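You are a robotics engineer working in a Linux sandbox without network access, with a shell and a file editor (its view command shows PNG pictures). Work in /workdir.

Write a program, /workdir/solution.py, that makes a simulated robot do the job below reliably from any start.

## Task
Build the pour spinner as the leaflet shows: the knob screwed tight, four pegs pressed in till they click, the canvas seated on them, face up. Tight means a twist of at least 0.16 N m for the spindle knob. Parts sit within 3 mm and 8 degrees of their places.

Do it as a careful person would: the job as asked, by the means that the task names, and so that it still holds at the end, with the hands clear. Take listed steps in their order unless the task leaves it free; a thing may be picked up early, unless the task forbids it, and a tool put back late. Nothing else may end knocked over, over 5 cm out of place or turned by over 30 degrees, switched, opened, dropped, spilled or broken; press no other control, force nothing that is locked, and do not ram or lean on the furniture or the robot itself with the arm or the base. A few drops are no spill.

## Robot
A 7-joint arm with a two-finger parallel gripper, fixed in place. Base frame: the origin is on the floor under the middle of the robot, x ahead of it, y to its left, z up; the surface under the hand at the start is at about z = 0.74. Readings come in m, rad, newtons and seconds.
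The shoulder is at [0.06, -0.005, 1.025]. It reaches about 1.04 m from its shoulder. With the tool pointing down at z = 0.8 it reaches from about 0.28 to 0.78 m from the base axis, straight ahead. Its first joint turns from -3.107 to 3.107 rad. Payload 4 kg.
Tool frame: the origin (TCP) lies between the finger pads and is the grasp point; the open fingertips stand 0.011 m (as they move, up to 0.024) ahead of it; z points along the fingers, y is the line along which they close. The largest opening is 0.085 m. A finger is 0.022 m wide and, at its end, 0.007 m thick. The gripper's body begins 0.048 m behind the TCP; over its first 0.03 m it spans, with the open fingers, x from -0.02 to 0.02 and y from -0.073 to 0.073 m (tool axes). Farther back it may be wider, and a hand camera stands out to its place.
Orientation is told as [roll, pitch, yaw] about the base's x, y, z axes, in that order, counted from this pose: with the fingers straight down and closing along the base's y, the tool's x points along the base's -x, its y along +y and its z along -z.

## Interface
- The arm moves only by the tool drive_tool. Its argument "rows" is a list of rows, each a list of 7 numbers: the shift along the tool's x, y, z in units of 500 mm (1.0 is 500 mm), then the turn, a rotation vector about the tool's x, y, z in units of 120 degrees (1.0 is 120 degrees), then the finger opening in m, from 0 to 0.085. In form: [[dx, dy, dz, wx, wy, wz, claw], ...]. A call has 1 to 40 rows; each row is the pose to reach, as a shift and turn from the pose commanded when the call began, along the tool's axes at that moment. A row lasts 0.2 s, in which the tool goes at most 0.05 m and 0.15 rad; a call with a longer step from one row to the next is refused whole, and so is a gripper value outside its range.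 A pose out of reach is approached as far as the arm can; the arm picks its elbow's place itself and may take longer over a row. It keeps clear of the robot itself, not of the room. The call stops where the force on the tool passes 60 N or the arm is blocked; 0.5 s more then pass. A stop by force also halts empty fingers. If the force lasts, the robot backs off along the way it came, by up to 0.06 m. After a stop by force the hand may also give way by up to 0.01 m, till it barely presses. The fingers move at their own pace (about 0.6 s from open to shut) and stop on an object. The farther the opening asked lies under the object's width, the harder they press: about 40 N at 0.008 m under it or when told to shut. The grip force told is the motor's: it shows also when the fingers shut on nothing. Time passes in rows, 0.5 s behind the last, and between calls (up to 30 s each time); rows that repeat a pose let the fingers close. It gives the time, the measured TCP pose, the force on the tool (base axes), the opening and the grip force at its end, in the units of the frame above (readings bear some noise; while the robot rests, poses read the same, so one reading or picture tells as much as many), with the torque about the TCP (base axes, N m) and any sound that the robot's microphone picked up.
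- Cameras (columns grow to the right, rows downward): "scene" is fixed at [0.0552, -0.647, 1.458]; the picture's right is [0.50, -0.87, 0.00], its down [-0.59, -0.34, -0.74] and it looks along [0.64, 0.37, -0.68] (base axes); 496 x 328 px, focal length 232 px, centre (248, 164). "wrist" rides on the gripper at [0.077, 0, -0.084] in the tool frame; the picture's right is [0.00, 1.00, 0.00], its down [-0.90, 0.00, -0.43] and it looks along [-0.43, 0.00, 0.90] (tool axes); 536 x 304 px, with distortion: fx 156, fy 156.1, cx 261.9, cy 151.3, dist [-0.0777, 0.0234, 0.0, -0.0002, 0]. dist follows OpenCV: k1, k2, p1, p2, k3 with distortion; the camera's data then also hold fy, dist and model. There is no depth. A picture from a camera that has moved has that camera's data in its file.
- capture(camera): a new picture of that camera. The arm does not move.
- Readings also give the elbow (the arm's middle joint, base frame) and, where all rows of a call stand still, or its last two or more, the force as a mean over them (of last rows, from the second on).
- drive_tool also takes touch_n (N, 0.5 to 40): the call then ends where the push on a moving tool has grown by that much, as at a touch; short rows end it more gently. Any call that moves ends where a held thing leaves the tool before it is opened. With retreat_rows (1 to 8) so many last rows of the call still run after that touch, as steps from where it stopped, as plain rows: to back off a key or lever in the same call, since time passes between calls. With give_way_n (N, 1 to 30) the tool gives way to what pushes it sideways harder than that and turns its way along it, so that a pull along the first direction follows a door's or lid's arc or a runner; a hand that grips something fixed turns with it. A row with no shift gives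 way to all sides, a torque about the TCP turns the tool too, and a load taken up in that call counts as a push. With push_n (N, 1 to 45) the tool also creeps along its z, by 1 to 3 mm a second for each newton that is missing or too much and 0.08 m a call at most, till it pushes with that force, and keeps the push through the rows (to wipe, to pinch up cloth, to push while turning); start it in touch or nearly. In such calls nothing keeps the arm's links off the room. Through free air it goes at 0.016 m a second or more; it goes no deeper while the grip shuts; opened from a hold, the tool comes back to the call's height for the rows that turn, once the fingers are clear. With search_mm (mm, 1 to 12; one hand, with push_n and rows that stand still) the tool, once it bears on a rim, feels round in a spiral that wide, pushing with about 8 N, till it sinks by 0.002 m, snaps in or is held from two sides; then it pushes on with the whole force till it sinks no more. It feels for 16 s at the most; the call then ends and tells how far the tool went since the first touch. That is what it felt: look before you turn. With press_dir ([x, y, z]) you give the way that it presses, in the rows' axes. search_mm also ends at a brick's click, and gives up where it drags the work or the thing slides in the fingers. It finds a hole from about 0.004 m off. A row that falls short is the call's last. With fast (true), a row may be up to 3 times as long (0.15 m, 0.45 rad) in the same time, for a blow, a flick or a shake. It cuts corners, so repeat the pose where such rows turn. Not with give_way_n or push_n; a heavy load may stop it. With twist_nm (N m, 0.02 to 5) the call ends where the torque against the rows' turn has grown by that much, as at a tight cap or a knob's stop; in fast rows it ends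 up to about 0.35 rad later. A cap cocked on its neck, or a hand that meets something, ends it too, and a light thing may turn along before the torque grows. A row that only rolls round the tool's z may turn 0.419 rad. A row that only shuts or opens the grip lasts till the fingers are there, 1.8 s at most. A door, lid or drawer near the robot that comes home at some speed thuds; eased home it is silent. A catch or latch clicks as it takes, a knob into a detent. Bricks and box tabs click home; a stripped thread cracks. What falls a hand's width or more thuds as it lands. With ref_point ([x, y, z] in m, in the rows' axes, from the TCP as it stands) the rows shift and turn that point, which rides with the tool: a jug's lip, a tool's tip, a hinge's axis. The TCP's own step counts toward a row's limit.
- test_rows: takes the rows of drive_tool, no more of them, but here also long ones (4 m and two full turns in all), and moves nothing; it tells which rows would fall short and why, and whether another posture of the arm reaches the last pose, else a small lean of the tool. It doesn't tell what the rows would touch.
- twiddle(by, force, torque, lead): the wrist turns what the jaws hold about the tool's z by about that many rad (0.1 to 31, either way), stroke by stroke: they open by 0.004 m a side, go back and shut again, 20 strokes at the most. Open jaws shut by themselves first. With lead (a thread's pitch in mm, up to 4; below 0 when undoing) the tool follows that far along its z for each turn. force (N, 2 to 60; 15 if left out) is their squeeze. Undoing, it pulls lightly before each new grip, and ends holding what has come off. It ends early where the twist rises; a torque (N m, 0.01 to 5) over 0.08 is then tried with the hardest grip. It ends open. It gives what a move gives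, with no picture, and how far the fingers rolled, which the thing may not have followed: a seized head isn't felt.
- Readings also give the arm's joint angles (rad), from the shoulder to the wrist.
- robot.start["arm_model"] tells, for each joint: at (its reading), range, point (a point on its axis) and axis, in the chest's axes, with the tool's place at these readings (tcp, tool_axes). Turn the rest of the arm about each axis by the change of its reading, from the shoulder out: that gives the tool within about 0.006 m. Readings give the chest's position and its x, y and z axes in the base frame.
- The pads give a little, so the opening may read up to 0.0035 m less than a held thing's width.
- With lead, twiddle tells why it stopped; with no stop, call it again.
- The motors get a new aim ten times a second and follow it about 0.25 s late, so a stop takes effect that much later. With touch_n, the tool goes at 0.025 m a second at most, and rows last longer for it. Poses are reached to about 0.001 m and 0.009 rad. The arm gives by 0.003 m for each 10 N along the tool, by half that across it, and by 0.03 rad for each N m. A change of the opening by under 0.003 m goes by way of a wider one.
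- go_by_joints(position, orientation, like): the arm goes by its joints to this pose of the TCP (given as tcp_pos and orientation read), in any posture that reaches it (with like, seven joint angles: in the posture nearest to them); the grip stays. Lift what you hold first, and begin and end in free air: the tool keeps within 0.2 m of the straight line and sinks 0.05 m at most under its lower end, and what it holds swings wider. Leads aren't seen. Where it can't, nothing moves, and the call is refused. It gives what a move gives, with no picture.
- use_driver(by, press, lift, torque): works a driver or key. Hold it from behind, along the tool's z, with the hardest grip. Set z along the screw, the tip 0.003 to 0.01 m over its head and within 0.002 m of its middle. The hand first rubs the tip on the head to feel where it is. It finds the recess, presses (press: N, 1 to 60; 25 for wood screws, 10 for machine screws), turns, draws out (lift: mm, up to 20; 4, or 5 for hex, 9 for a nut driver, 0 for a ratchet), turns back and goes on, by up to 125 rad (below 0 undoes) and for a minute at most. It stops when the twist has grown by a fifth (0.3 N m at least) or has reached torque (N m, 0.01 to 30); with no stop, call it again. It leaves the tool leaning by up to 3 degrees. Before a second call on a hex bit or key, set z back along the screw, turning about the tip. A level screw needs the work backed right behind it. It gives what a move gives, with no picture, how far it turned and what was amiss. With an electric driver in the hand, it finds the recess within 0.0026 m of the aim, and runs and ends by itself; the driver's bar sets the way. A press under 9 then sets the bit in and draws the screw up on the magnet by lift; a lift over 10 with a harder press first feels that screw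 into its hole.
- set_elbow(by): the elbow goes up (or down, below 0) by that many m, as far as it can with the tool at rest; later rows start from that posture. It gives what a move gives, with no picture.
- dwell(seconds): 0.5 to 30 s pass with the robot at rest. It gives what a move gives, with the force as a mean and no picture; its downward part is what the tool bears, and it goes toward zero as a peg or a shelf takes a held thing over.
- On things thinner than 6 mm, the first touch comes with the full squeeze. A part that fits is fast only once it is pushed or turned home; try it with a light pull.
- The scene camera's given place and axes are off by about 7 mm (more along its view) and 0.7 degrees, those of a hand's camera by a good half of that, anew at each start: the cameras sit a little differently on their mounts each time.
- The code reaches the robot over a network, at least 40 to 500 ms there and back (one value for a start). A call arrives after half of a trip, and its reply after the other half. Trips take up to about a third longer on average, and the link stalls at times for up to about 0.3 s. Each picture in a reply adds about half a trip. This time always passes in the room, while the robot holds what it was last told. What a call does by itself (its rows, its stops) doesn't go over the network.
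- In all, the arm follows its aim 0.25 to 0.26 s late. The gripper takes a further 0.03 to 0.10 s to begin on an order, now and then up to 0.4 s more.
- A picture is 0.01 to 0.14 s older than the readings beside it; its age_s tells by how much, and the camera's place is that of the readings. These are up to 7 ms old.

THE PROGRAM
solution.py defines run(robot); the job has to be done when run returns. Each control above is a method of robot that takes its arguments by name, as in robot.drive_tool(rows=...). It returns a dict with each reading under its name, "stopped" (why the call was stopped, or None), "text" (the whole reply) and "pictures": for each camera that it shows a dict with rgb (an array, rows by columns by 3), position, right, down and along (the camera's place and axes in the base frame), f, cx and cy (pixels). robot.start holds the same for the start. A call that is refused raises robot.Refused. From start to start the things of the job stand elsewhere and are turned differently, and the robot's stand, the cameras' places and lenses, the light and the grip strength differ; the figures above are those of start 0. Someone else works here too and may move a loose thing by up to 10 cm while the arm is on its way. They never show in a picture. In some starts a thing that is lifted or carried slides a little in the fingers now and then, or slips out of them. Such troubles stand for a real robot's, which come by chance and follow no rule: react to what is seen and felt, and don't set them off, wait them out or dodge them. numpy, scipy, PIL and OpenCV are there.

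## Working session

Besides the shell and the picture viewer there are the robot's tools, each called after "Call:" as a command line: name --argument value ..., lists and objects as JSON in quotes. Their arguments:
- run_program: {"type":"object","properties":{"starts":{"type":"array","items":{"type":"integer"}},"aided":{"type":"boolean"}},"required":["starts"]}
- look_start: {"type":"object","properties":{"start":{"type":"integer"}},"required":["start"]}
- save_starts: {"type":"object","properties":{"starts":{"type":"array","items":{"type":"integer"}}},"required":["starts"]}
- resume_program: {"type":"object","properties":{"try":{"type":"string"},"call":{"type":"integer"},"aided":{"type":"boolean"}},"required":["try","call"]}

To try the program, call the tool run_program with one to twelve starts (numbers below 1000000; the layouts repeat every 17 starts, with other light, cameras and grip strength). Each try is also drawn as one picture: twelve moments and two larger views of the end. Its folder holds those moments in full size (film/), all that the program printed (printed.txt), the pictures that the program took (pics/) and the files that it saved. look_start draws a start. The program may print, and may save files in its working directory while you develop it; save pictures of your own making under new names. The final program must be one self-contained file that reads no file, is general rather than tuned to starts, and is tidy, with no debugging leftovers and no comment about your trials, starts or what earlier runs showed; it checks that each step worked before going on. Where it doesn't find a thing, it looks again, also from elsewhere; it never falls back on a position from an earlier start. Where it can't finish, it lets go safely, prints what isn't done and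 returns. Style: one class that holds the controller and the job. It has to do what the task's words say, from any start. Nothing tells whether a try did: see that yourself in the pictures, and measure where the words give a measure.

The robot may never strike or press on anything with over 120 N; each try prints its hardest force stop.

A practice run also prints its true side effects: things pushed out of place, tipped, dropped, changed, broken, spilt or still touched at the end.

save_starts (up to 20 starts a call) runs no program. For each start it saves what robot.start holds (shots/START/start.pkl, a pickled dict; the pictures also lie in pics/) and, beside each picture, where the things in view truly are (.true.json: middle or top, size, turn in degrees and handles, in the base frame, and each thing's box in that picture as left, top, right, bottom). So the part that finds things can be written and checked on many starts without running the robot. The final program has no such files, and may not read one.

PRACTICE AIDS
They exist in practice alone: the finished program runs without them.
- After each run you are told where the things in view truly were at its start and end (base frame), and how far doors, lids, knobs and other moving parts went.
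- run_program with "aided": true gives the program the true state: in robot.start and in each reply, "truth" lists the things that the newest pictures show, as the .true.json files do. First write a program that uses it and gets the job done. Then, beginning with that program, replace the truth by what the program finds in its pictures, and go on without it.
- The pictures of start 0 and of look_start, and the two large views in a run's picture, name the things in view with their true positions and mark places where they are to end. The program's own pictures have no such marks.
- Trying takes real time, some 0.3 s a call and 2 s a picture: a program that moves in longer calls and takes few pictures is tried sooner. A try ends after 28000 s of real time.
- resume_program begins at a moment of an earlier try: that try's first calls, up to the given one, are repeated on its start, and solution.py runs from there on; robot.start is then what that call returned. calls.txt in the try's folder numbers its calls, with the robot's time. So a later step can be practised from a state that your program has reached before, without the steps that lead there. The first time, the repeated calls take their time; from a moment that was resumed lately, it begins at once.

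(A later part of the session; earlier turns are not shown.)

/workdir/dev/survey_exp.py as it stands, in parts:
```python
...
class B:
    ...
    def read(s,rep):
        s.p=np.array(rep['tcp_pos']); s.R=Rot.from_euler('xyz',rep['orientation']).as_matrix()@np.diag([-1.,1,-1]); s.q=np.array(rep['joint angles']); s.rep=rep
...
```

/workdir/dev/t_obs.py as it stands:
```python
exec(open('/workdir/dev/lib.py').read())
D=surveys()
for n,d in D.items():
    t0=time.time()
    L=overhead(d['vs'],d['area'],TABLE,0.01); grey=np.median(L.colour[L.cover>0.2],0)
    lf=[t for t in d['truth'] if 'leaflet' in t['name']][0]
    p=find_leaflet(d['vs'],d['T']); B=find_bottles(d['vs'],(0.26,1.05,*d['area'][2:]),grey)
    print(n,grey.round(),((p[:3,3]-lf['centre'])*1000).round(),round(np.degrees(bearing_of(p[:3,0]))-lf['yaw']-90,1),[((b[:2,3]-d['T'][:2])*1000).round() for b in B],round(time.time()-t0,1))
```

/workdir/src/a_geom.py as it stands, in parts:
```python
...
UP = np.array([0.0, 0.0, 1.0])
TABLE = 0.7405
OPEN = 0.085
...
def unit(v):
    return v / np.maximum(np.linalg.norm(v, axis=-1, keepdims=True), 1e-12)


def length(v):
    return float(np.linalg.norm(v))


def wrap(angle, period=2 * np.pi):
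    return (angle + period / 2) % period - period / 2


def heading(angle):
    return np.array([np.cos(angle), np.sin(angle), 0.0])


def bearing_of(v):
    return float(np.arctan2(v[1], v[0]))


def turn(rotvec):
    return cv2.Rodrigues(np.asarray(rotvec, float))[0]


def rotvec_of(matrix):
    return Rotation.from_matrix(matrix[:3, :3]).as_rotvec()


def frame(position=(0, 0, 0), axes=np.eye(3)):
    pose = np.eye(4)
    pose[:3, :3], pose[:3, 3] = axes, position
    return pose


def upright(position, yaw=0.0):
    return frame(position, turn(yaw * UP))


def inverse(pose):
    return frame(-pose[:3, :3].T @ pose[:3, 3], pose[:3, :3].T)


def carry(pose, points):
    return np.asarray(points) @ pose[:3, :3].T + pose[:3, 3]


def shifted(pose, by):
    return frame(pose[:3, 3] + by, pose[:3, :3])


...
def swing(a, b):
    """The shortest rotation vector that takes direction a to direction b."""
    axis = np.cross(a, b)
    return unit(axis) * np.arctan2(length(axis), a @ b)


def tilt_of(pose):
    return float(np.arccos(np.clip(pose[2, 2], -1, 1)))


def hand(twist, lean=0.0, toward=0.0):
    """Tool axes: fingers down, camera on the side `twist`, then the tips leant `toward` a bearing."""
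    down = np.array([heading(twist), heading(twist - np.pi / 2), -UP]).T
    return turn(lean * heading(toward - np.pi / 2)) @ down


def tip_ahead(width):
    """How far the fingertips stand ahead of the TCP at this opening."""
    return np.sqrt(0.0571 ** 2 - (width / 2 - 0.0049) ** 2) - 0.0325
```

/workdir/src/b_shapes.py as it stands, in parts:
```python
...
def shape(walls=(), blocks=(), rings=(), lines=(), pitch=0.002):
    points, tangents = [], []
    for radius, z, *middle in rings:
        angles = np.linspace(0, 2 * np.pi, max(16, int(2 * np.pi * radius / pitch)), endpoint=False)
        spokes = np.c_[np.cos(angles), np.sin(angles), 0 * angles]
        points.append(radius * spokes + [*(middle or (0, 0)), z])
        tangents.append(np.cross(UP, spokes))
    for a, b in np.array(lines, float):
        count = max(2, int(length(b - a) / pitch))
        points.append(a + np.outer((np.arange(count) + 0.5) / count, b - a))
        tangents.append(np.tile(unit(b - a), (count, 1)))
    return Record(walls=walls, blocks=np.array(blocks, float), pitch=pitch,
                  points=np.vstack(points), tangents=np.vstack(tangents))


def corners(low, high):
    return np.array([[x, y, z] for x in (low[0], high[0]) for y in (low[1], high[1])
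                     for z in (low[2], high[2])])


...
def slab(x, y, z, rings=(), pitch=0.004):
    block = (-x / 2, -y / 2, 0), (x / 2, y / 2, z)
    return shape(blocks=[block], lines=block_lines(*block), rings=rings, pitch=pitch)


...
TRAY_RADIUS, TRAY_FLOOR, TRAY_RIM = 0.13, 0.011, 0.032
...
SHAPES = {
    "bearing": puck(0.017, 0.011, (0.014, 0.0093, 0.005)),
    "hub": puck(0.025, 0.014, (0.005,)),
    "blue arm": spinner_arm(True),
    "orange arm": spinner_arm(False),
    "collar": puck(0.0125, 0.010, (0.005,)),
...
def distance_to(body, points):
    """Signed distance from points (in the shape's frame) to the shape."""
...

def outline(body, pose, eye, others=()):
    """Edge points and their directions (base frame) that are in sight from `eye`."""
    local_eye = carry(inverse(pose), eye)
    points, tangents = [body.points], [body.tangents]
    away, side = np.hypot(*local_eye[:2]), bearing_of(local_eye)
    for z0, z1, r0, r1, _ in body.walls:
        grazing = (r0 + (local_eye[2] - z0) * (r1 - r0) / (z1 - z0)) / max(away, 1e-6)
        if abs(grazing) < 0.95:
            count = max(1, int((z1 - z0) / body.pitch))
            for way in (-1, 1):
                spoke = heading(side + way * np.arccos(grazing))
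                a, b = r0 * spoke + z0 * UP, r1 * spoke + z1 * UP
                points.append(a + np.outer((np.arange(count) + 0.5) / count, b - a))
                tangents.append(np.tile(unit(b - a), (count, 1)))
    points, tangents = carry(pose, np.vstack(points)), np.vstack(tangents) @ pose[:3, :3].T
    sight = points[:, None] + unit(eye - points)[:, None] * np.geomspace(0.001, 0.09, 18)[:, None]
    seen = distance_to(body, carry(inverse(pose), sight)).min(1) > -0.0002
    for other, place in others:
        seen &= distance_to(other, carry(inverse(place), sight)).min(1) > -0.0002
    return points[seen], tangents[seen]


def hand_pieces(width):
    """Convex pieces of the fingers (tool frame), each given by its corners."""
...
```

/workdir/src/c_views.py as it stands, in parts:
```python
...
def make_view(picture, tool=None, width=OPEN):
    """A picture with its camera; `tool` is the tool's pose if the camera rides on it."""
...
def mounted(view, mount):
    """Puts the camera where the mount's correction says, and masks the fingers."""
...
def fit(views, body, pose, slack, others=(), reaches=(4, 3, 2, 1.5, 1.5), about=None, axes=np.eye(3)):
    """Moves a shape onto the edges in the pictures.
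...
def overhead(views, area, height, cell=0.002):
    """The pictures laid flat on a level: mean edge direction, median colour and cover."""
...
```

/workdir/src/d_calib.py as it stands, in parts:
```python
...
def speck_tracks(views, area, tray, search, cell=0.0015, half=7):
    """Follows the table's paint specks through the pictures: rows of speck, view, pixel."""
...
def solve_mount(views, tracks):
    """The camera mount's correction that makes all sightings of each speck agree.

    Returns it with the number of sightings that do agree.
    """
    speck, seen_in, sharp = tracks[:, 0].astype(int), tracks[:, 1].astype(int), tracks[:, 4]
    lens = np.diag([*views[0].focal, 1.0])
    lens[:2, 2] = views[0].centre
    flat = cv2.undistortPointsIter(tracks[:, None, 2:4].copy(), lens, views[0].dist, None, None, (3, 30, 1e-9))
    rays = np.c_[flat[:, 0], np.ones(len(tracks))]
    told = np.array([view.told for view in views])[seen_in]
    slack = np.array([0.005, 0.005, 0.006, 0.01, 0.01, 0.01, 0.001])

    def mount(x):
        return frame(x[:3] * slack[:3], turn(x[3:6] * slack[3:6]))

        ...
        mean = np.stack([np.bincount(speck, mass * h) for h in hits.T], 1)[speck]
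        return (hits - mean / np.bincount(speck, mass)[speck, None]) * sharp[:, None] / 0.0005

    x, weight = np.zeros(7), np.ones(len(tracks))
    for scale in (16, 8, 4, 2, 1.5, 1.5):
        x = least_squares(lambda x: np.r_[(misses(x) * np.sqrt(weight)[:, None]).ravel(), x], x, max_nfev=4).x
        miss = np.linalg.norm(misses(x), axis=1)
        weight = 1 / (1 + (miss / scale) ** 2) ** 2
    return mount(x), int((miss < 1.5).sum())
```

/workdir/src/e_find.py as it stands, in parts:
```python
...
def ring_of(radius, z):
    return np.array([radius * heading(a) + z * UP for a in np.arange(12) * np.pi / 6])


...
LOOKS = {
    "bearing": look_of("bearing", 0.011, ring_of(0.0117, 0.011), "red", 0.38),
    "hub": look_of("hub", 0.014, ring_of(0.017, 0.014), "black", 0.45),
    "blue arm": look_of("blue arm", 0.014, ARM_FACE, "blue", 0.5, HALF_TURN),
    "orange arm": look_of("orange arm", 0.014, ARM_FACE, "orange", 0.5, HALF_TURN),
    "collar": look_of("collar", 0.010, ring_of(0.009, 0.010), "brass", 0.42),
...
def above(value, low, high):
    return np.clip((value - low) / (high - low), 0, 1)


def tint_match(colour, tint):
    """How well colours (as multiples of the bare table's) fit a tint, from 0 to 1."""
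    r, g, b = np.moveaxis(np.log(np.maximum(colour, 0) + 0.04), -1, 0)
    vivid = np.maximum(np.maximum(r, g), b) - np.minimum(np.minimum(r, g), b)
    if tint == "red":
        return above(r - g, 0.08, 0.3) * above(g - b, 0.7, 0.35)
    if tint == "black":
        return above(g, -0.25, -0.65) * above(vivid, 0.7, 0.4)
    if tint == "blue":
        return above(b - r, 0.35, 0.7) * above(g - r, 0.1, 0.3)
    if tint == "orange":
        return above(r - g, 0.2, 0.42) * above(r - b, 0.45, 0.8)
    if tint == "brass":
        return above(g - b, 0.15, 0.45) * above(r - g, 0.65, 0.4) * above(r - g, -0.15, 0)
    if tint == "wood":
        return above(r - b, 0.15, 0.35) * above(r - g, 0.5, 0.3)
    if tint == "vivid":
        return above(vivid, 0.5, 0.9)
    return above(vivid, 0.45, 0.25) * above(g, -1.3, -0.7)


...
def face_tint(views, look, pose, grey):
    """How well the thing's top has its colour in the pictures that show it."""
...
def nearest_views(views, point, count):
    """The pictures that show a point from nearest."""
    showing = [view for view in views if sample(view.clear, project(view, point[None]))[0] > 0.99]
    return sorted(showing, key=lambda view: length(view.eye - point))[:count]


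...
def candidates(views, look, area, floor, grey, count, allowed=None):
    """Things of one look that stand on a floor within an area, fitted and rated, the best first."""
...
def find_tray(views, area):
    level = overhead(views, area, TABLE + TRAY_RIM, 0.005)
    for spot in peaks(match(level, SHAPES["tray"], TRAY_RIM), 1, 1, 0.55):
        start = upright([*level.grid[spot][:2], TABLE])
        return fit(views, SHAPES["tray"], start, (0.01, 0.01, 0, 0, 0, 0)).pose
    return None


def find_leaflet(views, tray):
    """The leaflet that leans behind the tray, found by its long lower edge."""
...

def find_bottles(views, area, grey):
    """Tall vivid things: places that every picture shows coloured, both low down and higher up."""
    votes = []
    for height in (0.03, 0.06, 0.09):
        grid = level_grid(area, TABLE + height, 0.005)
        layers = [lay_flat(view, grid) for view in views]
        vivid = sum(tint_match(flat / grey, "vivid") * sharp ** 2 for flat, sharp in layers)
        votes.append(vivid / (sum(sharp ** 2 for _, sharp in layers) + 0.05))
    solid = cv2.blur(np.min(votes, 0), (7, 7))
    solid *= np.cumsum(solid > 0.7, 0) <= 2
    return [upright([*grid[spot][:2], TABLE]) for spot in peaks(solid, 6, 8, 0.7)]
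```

View /workdir/v/a.png

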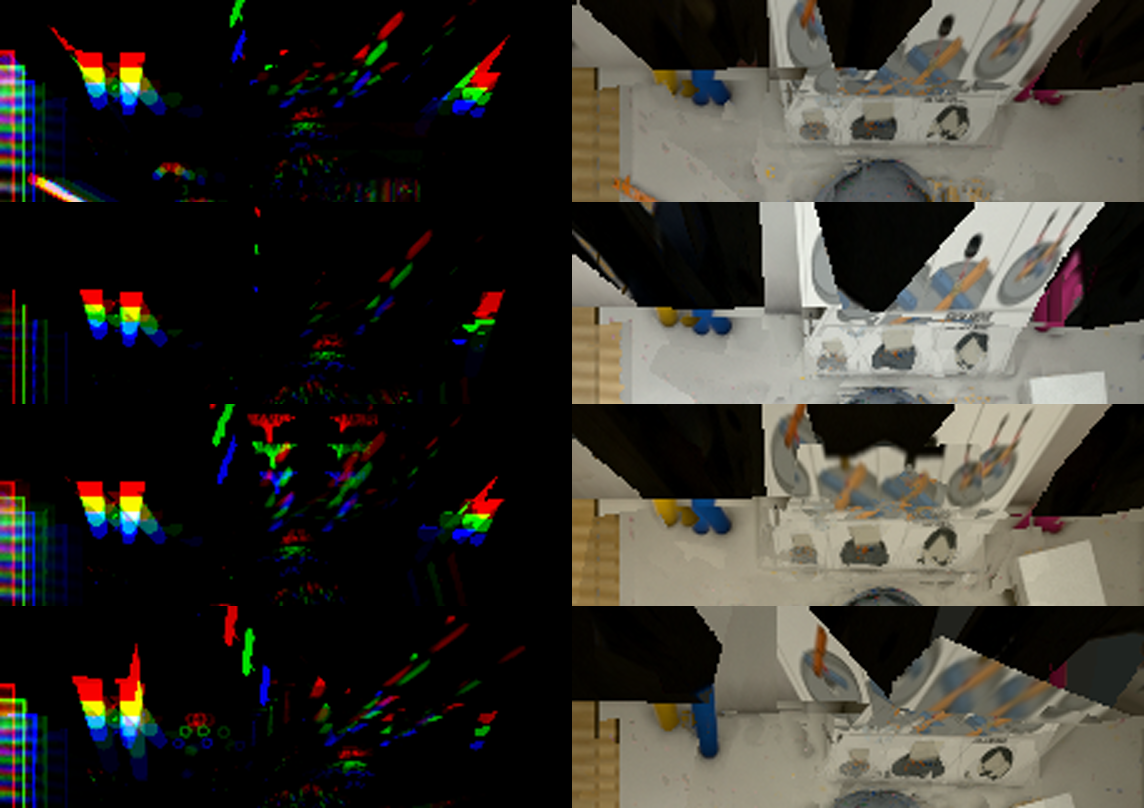

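```bash
cd /workdir; python - <<'EOF'
s=open('src/e_find.py').read()
a=s.index('def find_bottles')
s=s[:a]+'''def find_bottles(views, area, grey):
    """The paint bottles: vivid patches wider than any part, each standing at its patch's near end."""
    level = overhead(views, area, TABLE + 0.01, 0.004)
    vivid = ((tint_match(level.colour / grey, "vivid") > 0.5) & (level.cover > 0.1)).astype(np.uint8)
    wide = cv2.erode(vivid, cv2.getStructuringElement(cv2.MORPH_ELLIPSE, (9, 9)), borderValue=0)
    count, labels = cv2.connectedComponents(wide)
    feet = [min(level.grid[labels == label], key=lambda p: length(p[:2])) for label in range(1, count)]
    return [upright([*foot[:2] + 0.01 * unit(foot[:2]), TABLE]) for foot in feet]

'''
s=s.replace("return above(vivid, 0.5, 0.9)","return above(vivid, 0.7, 1.1)")
open('src/e_find.py','w').write(s)
EOF
python dev/t_obs.py | cut -c1-3,50-
cat > src/f_plan.py <<'EOF'

# ---------------------------------------------------------------- reach, room and grips

UPPER_ARM, FOREARM, WRIST_TO_TCP, FULL_STRETCH = 0.4208, 0.3143, 0.3095, 0.724


def hand_cloud(width):
    """Points on the hand (tool frame): the pads, and all the rest with camera and wrist."""
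    tip = tip_ahead(width)
    pad = np.array([[x, width / 2 + y, tip - z] for x in np.linspace(-0.011, 0.011, 5)
                    for y in (0, 0.007) for z in (0, 0.005, 0.01, 0.016, 0.023, 0.03, 0.037)])
    camera = corners((0.035, -0.03, -0.125), (0.097, 0.03, -0.075))
    rest = [(piece[i] + piece[j]) / 2 for piece in hand_pieces(width)[1:4] + [camera * (1, 1, 1)]
            for i in range(len(piece)) for j in range(i % 2, i + 1, 2)]
    rest += [point for z, radius in ((-0.075, 0.038), (-0.11, 0.042), (-0.15, 0.046), (-0.2, 0.048),
                                     (-0.26, 0.05), (-0.31, 0.06)) for point in ring_of(radius, z)]
    rest = np.unique(np.round(np.r_[rest, np.array(rest) * (1, -1, 1)] / 0.003), axis=0) * 0.003
    return np.r_[pad, pad * (1, -1, 1)], rest


def posture(shoulder, tool):
    """With the elbow up: the stretch from shoulder to wrist, the wrist's bend and the hand's roll."""
    span = tool[:3, 3] - WRIST_TO_TCP * tool[:3, 2] - shoulder
    stretch, along = length(span), unit(span)
    across = unit(np.cross(UP, along))
    cosine = np.clip((UPPER_ARM ** 2 + stretch ** 2 - FOREARM ** 2) / (2 * UPPER_ARM * stretch), -1, 1)
    forearm = unit(span - UPPER_ARM * (cosine * along + np.sqrt(1 - cosine ** 2) * np.cross(along, across)))
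    hinge = unit(np.cross(forearm, tool[:3, 2]))
    hinge = hinge if hinge @ across > -0.5 else -hinge
    roll = np.arctan2(np.cross(hinge, tool[:3, 1]) @ tool[:3, 2], -hinge @ tool[:3, 1])
    return stretch, float(np.arccos(np.clip(forearm @ tool[:3, 2], -1, 1))), float(roll)


def strain(shoulder, tool):
    """How awkward a pose is for the arm: 0 at ease, infinite out of reach."""
    stretch, bend, roll = posture(shoulder, tool)
    if not 0.26 < stretch < FULL_STRETCH or bend > 2.0 or abs(roll) > 2.75:
        return np.inf
    return float(above(stretch, 0.70, 0.74) + above(stretch, 0.34, 0.24) + above(bend, 0.35, 0)
                 + above(bend, 1.8, 2.1) + 0.06 * roll ** 2 + above(abs(roll), 2.2, 2.9))


def between(start, goal, share, long_way=False):
    """The pose part of the way from start to goal, with lean and twist blended apart."""
    leans = [swing(-UP, pose[:3, 2]) for pose in (start, goal)]
    first, last = (bearing_of(turn(-lean) @ pose[:3, 0]) for lean, pose in zip(leans, (start, goal)))
    twist = wrap(last - first)
    twist -= 2 * np.pi * np.sign(twist) * long_way
    return frame(start[:3, 3] + share * (goal - start)[:3, 3],
                 turn(leans[0] + share * (leans[1] - leans[0])) @ hand(first + share * twist))


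def steps(start, goal, pace=0.045, long_way=False):
    """Poses from start to goal, each within one row of the one before."""
    probes = [between(start, goal, share, long_way) for share in np.linspace(0, 1, 9)]
    angle = 8 * max(length(rotvec_of(inverse(a) @ b)) for a, b in zip(probes, probes[1:]))
    count = int(max(length((goal - start)[:3, 3]) / pace, angle / 0.135)) + 1
    return [between(start, goal, (k + 1) / count, long_way) for k in range(count)]


def backed(tool, by):
    return shifted(tool, -by * tool[:3, 2])


def grip_at(point, axes, on_pad, width, spare, floor, cost):
    """A grip that has `point` at a spot on the pads (across, from the tip), clear of the floor."""
    tool = frame(point - axes @ (on_pad[0], 0, tip_ahead(width) - on_pad[1]), axes)
    tips = [(x, way * (w / 2 + y), tip_ahead(w)) for x in (-0.011, 0.011) for way in (-1, 1)
            for y in (0, 0.007) for w in (width, width + 2 * spare)]
    rise = max(0.0, floor + 0.0015 - carry(tool, tips)[:, 2].min())
    return Record(tool=shifted(tool, rise * UP), width=width, opening=width + 2 * spare,
                  cost=cost + 120 * max(0.0, 0.008 - spare))


def grips_for(thing):
    """The ways to take a thing that suit its shape, each with a cost; not yet checked for room."""
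    name, pose, floor = thing.look.name, thing.pose, thing.floor
    leans, twists = np.radians([0, 8, 16, 24, 32, 40, -8, -16, -24]), np.arange(24) * np.pi / 12
    if name.endswith("arm"):
        for way, spare in ((way, spare) for way in (0, np.pi) for spare in (0.008, 0.004)):
            twist = bearing_of(pose[:3, 0]) + way
            for offset, lean, roll in ((o, a, b) for o in (0.028, 0.045, -0.028, -0.045) for a in leans
                                       for b in (0, -0.2, 0.2)):
                axes = turn(roll * heading(twist)) @ hand(twist, lean, twist)
                point = pose[:3, 3] - (offset + 0.012 * np.sign(offset) * abs(lean)) * heading(twist)
                yield grip_at(point, axes, (0, 0), 0.022, spare, floor,
                              1.5 * abs(lean) + 15 * abs(roll) + 0.7 * (offset < 0) + 0.8 * (abs(offset) > 0.03))
    elif thing.look is LOOKS["lying peg"]:
        for way, lean, roll, spare in ((w, a, b, s) for w in (0, np.pi) for a in np.radians(range(-40, 51, 10))
                                       for b in (0, -0.25, 0.25) for s in (0.008, 0.004)):
            twist = bearing_of(pose[:3, 2]) + way
            axes = turn(roll * heading(twist)) @ hand(twist, lean, twist)
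            toward_pin = -axes[:, 2] @ pose[:3, 2]
            along = 0.022 - 0.016 * max(0.0, toward_pin) if toward_pin > 0 else 0.021 - 0.008 * toward_pin
            yield grip_at(carry(pose, along * UP) - 0.004 * UP, axes, (-0.011 * np.sin(lean), 0), 0.016, spare,
                          floor, 2 * abs(roll) + 2 * abs(toward_pin - 0.7))
    elif name == "peg":
        for twist, lean, spare in ((t, a, s) for t in twists for a in np.r_[leans, 0.84, 0.96]
                                   for s in (0.008, 0.004)):
            yield grip_at(carry(pose, 0.0445 * UP), hand(twist, lean, twist), (0, 0.011), 0.024, spare, floor,
                          1.5 * abs(lean))
    else:
        width = 2 * max(wall[2] for wall in thing.body.walls)
        for twist, lean, spare in ((t, a, s) for t in twists for a in leans for s in (0.009, 0.004)):
            yield grip_at(pose[:3, 3], hand(twist, lean, twist), (-0.011 * np.sin(lean), 0), width, spare, floor,
                          1.5 * abs(lean))

EOF
cat > src/g_ctrl.py <<'EOF'

# ---------------------------------------------------------------- the robot and its job

STACK = ("bearing", "hub", "blue arm", "orange arm", "collar", "knob")
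SEATS = {"bearing": 0.030, "hub": 0.041, "blue arm": 0.055, "orange arm": 0.055, "collar": 0.069, "knob": 0.0795}
PEGS = ("peg 1", "peg 2", "peg 3", "peg 4")
SPINDLE_TIP, ARM_TOP, PIN = 0.090, 0.069, 0.009
THREAD_MM, KNOB_TORQUE = 1.25, 0.24
# Places to look from: ahead of and left of the tray, height, twist, lean and its bearing.
SURVEY = ((-0.10, 0.22, 0.21, 2.2, 0.3, -1.57), (-0.05, 0.15, 0.20, 1.2, 0.3, 3.14),
          (-0.22, 0.38, 0.22, 0, 0, 0), (-0.02, 0.38, 0.23, 0, 0.55, 0), (-0.02, 0.15, 0.23, 0, 0.5, 0),
          (-0.22, 0.12, 0.22, -0.5, 0, 0), (-0.08, -0.02, 0.21, -1.6, 0.25, 1.57),
          (-0.22, -0.12, 0.22, -0.6, 0, 0), (-0.04, -0.12, 0.23, 0, 0.45, 0),
          (-0.06, -0.27, 0.23, 0, 0.5, -0.5), (-0.24, -0.29, 0.22, -0.2, 0.1, -1.57))


class SpinnerBuilder:
    """Drives the arm and builds the spinner. A step that cannot be done raises RuntimeError."""

    def __init__(self, robot):
        self.robot = robot
        self.note(robot.start)
        self.aim = self.tool.copy()
        self.claw = OPEN
        chest = frame(robot.start["chest position"], np.array(robot.start["chest axes"]).T)
        joints = np.array(robot.start["arm_model"]["point"])
        self.shoulder = carry(chest, [*joints[0, :2], joints[1, 2]])
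        self.mount = np.eye(4)
        self.grey = None
        self.things = {}
        self.held = None
        self.done = []
        self.clouds = {}

    # ------------------------------------------------------------ moving

    def note(self, reply):
        self.reply = reply
        axes = Rotation.from_euler("xyz", reply["orientation"]).as_matrix() @ np.diag([-1.0, 1.0, -1.0])
        self.tool = frame(reply["tcp_pos"], axes)
        self.width = reply["grip_width"]
        self.roll = reply["joint angles"][6]
        return reply

    def rows(self, poses):
        moves = [inverse(self.aim) @ pose for pose in poses]
        return [[*(move[:3, 3] / 0.5).tolist(), *(rotvec_of(move) / np.radians(120)).tolist(), self.claw]
                for move in moves]

    def drive(self, poses, **options):
        """Follows the poses; True if the last one was reached without a stop."""
        for first in range(0, len(poses), 20):
            leg = poses[first:first + 20]
            reply = self.note(self.robot.drive_tool(rows=self.rows(leg), **options))
            if "row's line" in (reply["stopped"] or ""):
                way = unit((leg[-1] - self.aim)[:3, 3])
                self.aim = shifted(self.aim, way * (way @ (self.tool - self.aim)[:3, 3]))
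                return False
            if reply["stopped"] or length((self.tool - leg[-1])[:3, 3]) > 0.012:
                self.aim = self.tool.copy()
                return False
            self.aim = leg[-1]
            if length(reply["ft_force"]) < 3:
                self.aim = between(self.aim, self.tool, 0.5)
        return True

    def move(self, goal, pace=0.045, **options):
        return self.drive(steps(self.aim, goal, pace), **options)

    def settle(self, goal, point=(0, 0, 0), tolerance=0.0006):
        """Moves until a point that rides with the tool is truly where the goal has it."""
        for _ in range(4):
            self.move(goal)
            miss = carry(self.tool, point) - carry(goal, point)
            if length(miss * (1, 1, 0.5)) < tolerance:
                break

    def touch(self, goal, force):
        """Moves gently toward the goal; True if something was met on the way."""
        return not self.move(goal, 0.01, touch_n=force)

    def set_claw(self, opening):
        self.claw = float(np.clip(opening, 0, OPEN))
        self.drive([self.aim])

    def within_reach(self, tool):
        """The pose, drawn toward the shoulder as far as the arm needs."""
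        inward = unit((self.shoulder - backed(tool, WRIST_TO_TCP)[:3, 3]) * (1, 1, 0))
        for _ in range(60):
            if posture(self.shoulder, tool)[0] < FULL_STRETCH - 0.004:
                break
            tool = shifted(tool, 0.005 * inward)
        return tool

    def room(self, tool, opening, ignore=(), load=None, cap=0.03):
        """The least gap between the hand, with what it holds, and the things and table."""
        key = round(opening, 3)
        if key not in self.clouds:
            self.clouds[key] = hand_cloud(key)
        pads, rest = (carry(tool, points) for points in self.clouds[key])
        cloud = np.r_[pads, rest] if load is None else np.r_[pads, rest, carry(tool, load)]
        gap = min(cap, rest[:, 2].min() - TABLE)
        for name, thing in self.things.items():
            if name not in ignore:
                local = carry(inverse(thing.pose), cloud)
                near = local[np.abs(local).max(1) < thing.body.size + cap]
                gap = min(gap, distance_to(thing.body, near).min(initial=cap))
        return gap

    def route(self, goal, level, inward, long_way):
        """Up to a level, across (drawn toward the robot by `inward`) and down to the goal."""
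        ends = [self.within_reach(shifted(pose, (level - pose[2, 3]) * UP
                                          + inward * unit((self.shoulder - pose[:3, 3]) * (1, 1, 0))))
                for pose in (self.aim, goal)]
        legs = [(self.aim, ends[0], False), (*ends, long_way), (ends[1], goal, False)]
        return [pose for a, b, way in legs if np.abs(a - b).max() > 1e-4 for pose in steps(a, b, 0.04, way)]

    def fly(self, goal, opening=None):
        """Goes to a pose in free air by the lowest route that keeps clear of everything."""
        load = None if self.held is None else carry(self.held.pose, self.held.thing.body.points[::3])
        if opening is not None and self.held is None:
            self.claw = opening
        width = max(self.claw, self.width)
        wanted = min(0.02, 0.9 * self.room(self.aim, width, load=load), 0.9 * self.room(goal, width, load=load))
        rolls = [np.unwrap([self.roll] + [posture(self.shoulder, pose)[2] for pose in steps(self.aim, goal, 0.1, way)])
                 for way in (False, True)]
        long_way = abs(rolls[1][-1]) < abs(rolls[0][-1]) - 1
        lowest, best = max(self.aim[2, 3], goal[2, 3]), (-np.inf, [])
        for rise, inward in ((0, 0), (0.03, 0), (0.06, 0), (0.1, 0), (0.06, 0.08), (0.15, 0), (0.15, 0.1), (0.22, 0.15)):
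            poses = self.route(goal, lowest + rise, inward, long_way)
            gap = min((self.room(pose, width, load=load) for pose in poses), default=np.inf)
            best = max(best, (gap, poses), key=lambda entry: entry[0])
            if gap >= wanted:
                break
        if not self.drive(best[1]):
            self.check_hold()
            self.move(self.within_reach(shifted(self.aim, max(0.0, TABLE + 0.27 - self.aim[2, 3]) * UP)))
            self.by_joints(self.within_reach(shifted(goal, max(0.0, TABLE + 0.27 - goal[2, 3]) * UP)))
            if not self.move(goal):
                raise RuntimeError("the arm could not get to its next place")
        self.check_hold()

    def by_joints(self, goal):
        angles = Rotation.from_matrix(goal[:3, :3] @ np.diag([-1.0, 1.0, -1.0])).as_euler("xyz")
        try:
            self.note(self.robot.go_by_joints(position=goal[:3, 3].tolist(), orientation=angles.tolist()))
        except self.robot.Refused as refusal:
            raise RuntimeError("the arm could not change its posture") from refusal
        self.aim = self.tool.copy()

    # ------------------------------------------------------------ looking

    def look(self):
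        picture = self.robot.capture(camera="wrist")["pictures"]["wrist"]
        return mounted(make_view(picture, self.tool, self.width), self.mount)

    def view_pose(self, point, distance, aside=0.0):
        """A tool pose that has the point in the open part of the picture."""
        outward = bearing_of(point - self.shoulder)
        options = [frame(point - axes @ (0.03, 0, distance), axes) for axes in
                   (hand(outward + aside + twist, lean, outward) for lean in np.arange(0, 1.05, 0.15)
                    for twist in (0, -0.7, 0.7))]
        return min(options, key=lambda tool: min(strain(self.shoulder, tool), 50) + tilt_of(-tool)
                   + 20 * above(self.room(tool, OPEN), 0.025, 0))

    def sweep(self):
        """Pictures of the whole work area."""
        tray, side, views = self.things["tray"].pose[:3, 3], np.sign(self.roll), []
        for ahead, left, height, twist, lean, toward in SURVEY:
            axes = hand(twist * side, lean, toward * side) if abs(twist) > 0.4 else hand(twist, lean, toward)
            self.fly(self.within_reach(frame(tray + (ahead, left, height), axes)), OPEN)
            views.append(self.look())
        return views

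    def work_area(self):
        x, y = self.things["tray"].pose[:2, 3]
        return x - 0.38, x + 0.36, y - 0.54, y + 0.62

    def survey(self):
        """Finds the tray, calibrates the hand's camera on the table's specks and finds everything else."""
        views = [make_view(self.robot.start["pictures"]["wrist"], self.tool, self.width)]
        for y in (0.0, -0.35, 0.3, None):
            tray = find_tray(views[-1:], (0.25, 1.0, -0.8, 0.6))
            if tray is not None or y is None:
                break
            self.fly(frame((0.5, y, TABLE + 0.28), hand(0, 0.3, 0)), OPEN)
            views.append(self.look())
        if tray is None:
            raise RuntimeError("the spinner's base is nowhere to be seen")
        self.things["tray"] = Record(body=SHAPES["tray"], pose=tray)
        views += self.sweep()
        area = self.work_area()
        for search in (14, 3):
            tracks = speck_tracks(views, area, tray[:3, 3], search)
            if len(tracks) >= 30:
                self.mount = solve_mount(views, tracks)
                views = [mounted(view, self.mount) for view in views]
        self.things["tray"].pose = fit(nearest_views(views, tray[:3, 3], 7), SHAPES["tray"], tray,
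                                       (0.01, 0.01, 0, 0, 0, 0), reaches=(8, 6, 4, 2, 1.5, 1.5)).pose
        level = overhead(views, area, TABLE, 0.01)
        self.grey = np.median(level.colour[level.cover > 0.2], 0)
        leaflet = find_leaflet(views, tray[:3, 3])
        if leaflet is not None:
            self.things["leaflet"] = Record(body=slab(0.33, 0.44, 0.15), pose=leaflet @ frame((0, 0, -0.143)))
        for index, pose in enumerate(find_bottles(views, area, self.grey)):
            self.things[f"bottle {index}"] = Record(body=SHAPES["bottle"], pose=pose)
        for names in [("canvas",), ("rack",)] + [(name,) for name in STACK] + [PEGS]:
            for name, thing in zip(names, self.spot(names[0], views, area, len(names))):
                self.things[name] = thing

    def spot(self, name, views, area, count=1):
        """What the pictures show of one kind of thing within an area, on places that nothing else takes up."""
        kind = "peg" if name in PEGS else name
        tray = self.things["tray"].pose[:3, 3]
        others = [thing for other, thing in self.things.items() if other != name]
        floors = [TABLE + 0.04] if kind == "canvas" else [TABLE, TABLE + TRAY_FLOOR]
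        found = []
        for look in [LOOKS[kind]] + [LOOKS["lying peg"]] * (kind == "peg"):
            for floor in floors:
                in_tray = floor == TABLE + TRAY_FLOOR
                part = area
                if in_tray:
                    part = (max(area[0], tray[0] - 0.14), min(area[1], tray[0] + 0.14),
                            max(area[2], tray[1] - 0.14), min(area[3], tray[1] + 0.14))
                if min(part[1] - part[0], part[3] - part[2]) < 0.03 or len(found) >= count + (kind == "peg") * 4:
                    continue

                def allowed(grid):
                    free = (np.linalg.norm((grid - tray)[..., :2], axis=2) < TRAY_RADIUS) == in_tray
                    for thing in others:
                        local = carry(inverse(thing.pose), grid)
                        near = np.abs(local).max(2) < thing.body.size + 0.01
                        free[near] &= distance_to(thing.body, local[near]) > 0.003
                    return free

                found += [thing for thing in candidates(views, look, part, floor, self.grey, count + 2, allowed)
                          if thing.score > look.least]
        apart = []
        for thing in sorted(found, key=lambda thing: -thing.score):
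            if all(length(middle_of(thing) - middle_of(other)) > 0.02 for other in apart):
                apart.append(thing)
        return apart[:count]

    def search(self, name):
        """Looks for a thing around where it was last seen, then from elsewhere, then everywhere."""
        last = self.things.pop(name, None)
        views = []
        if last is not None:
            x, y = last.pose[:2, 3]
            for aside in (0.0, 1.5, -1.5):
                self.fly(self.view_pose(np.array([x, y, TABLE]), 0.2, aside), OPEN)
                views.append(self.look())
                for thing in self.spot(name, views, (x - 0.22, x + 0.22, y - 0.22, y + 0.22)):
                    self.things[name] = thing
                    return
        for thing in self.spot(name, views + self.sweep(), self.work_area()):
            self.things[name] = thing
            return
        raise RuntimeError(f"the {name} is nowhere to be seen")

    def confirm(self, name, view):
        """Corrects a thing's place from a near picture; False if it is not where it was thought to be."""
        thing = self.things[name]
        others = [(other.body, other.pose) for key, other in self.things.items()
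                  if key != name and length((other.pose - thing.pose)[:3, 3]) < 0.15]
        result = fit([view], thing.body, thing.pose, (0.003, 0.003, 0, 0, 0, 0.05 * (len(thing.look.yaws) > 1)), others)
        there = (result.support > 0.33 and result.seen > 25
                 and face_tint([view], thing.look, result.pose, self.grey) > 0.3)
        if there:
            thing.pose = result.pose
        return there

    def find_spindle(self, view):
        """Measures the tray anew, which may have been pushed; returns the foot of its spindle."""
        tray = self.things["tray"]
        result = fit([view], tray.body, tray.pose, (0.002, 0.002, 0, 0, 0, 0), reaches=(3, 2, 1.5, 1.5))
        if result.support < 0.35:
            x, y = tray.pose[:2, 3]
            result.pose = find_tray([view], (x - 0.28, x + 0.28, y - 0.28, y + 0.28))
        if result.pose is not None:
            shift = (result.pose - tray.pose)[:3, 3]
            for name in ["tray"] + self.done:
                self.things[name].pose = shifted(self.things[name].pose, shift)
        return tray.pose[:3, 3]

EOF
python - <<'EOF'
s=open('/workdir/src/b_shapes.py').read()
s=s.replace('''    return Record(walls=walls, blocks=np.array(blocks, float), pitch=pitch,
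                  points=np.vstack(points), tangents=np.vstack(tangents))''','''    size = max([np.abs(np.vstack(points)).max()] + [wall[1] for wall in walls])
    return Record(walls=walls, blocks=np.array(blocks, float), pitch=pitch, size=size,
                  points=np.vstack(points), tangents=np.vstack(tangents))''')
s=s.replace('''def outline(''','''def middle_of(thing):
    return carry(thing.pose, thing.body.points[:, 2].max() / 2 * UP)


def outline(''')
open('/workdir/src/b_shapes.py','w').write(s)
s=open('/workdir/src/d_calib.py').read()
s=s.replace('''    """The camera mount's correction that makes all sightings of each speck agree.

    Returns it with the number of sightings that do agree.
    """''','''    """The camera mount's correction that makes all sightings of each speck agree."""''').replace("return mount(x), int((miss < 1.5).sum())","return mount(x)")
open('/workdir/src/d_calib.py','w').write(s)
EOF
```

```text
10285., 360.]), array([ 291., -358.]), array([305., 437.]), array([341., 369.])] 2.5
10385., 360.]), array([305., 437.])] 2.1
1041., 356.]), array([307., 437.]), array([335., 356.])] 2.1
10593., 364.]), array([305., 433.])] 2.2
10685., 360.]), array([ 291., -358.]), array([305., 437.]), array([321., 360.]), array([357., 352.]), array([389., 352.])] 2.0
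1079., 359.]), array([ 296., -356.]), array([304., 436.])] 2.0
1087., 356.]), array([307., 437.])] 2.0
10985., 358.]), array([305., 435.])] 2.0
1107., 360.]), array([305., 364.]), array([309., 437.]), array([313., 373.])] 2.5
11189., 357.]), array([305., 438.])] 1.9
1125., 359.]), array([304., 440.]), array([349., 379.])] 2.2
113291., -358.]), array([289., 360.]), array([305., 437.])] 2.1
11487., 360.]), array([303., 433.])] 2.2
11585., 353.]), array([305., 434.])] 2.2
11689., 356.]), array([305., 437.]), array([341., 373.])] 1.9
1175., 357.]), array([ 295., -362.]), array([305., 438.]), array([ 315., -386.])] 2.1
1187., 357.]), array([ 294., -361.]), array([307., 438.])] 2.2
```

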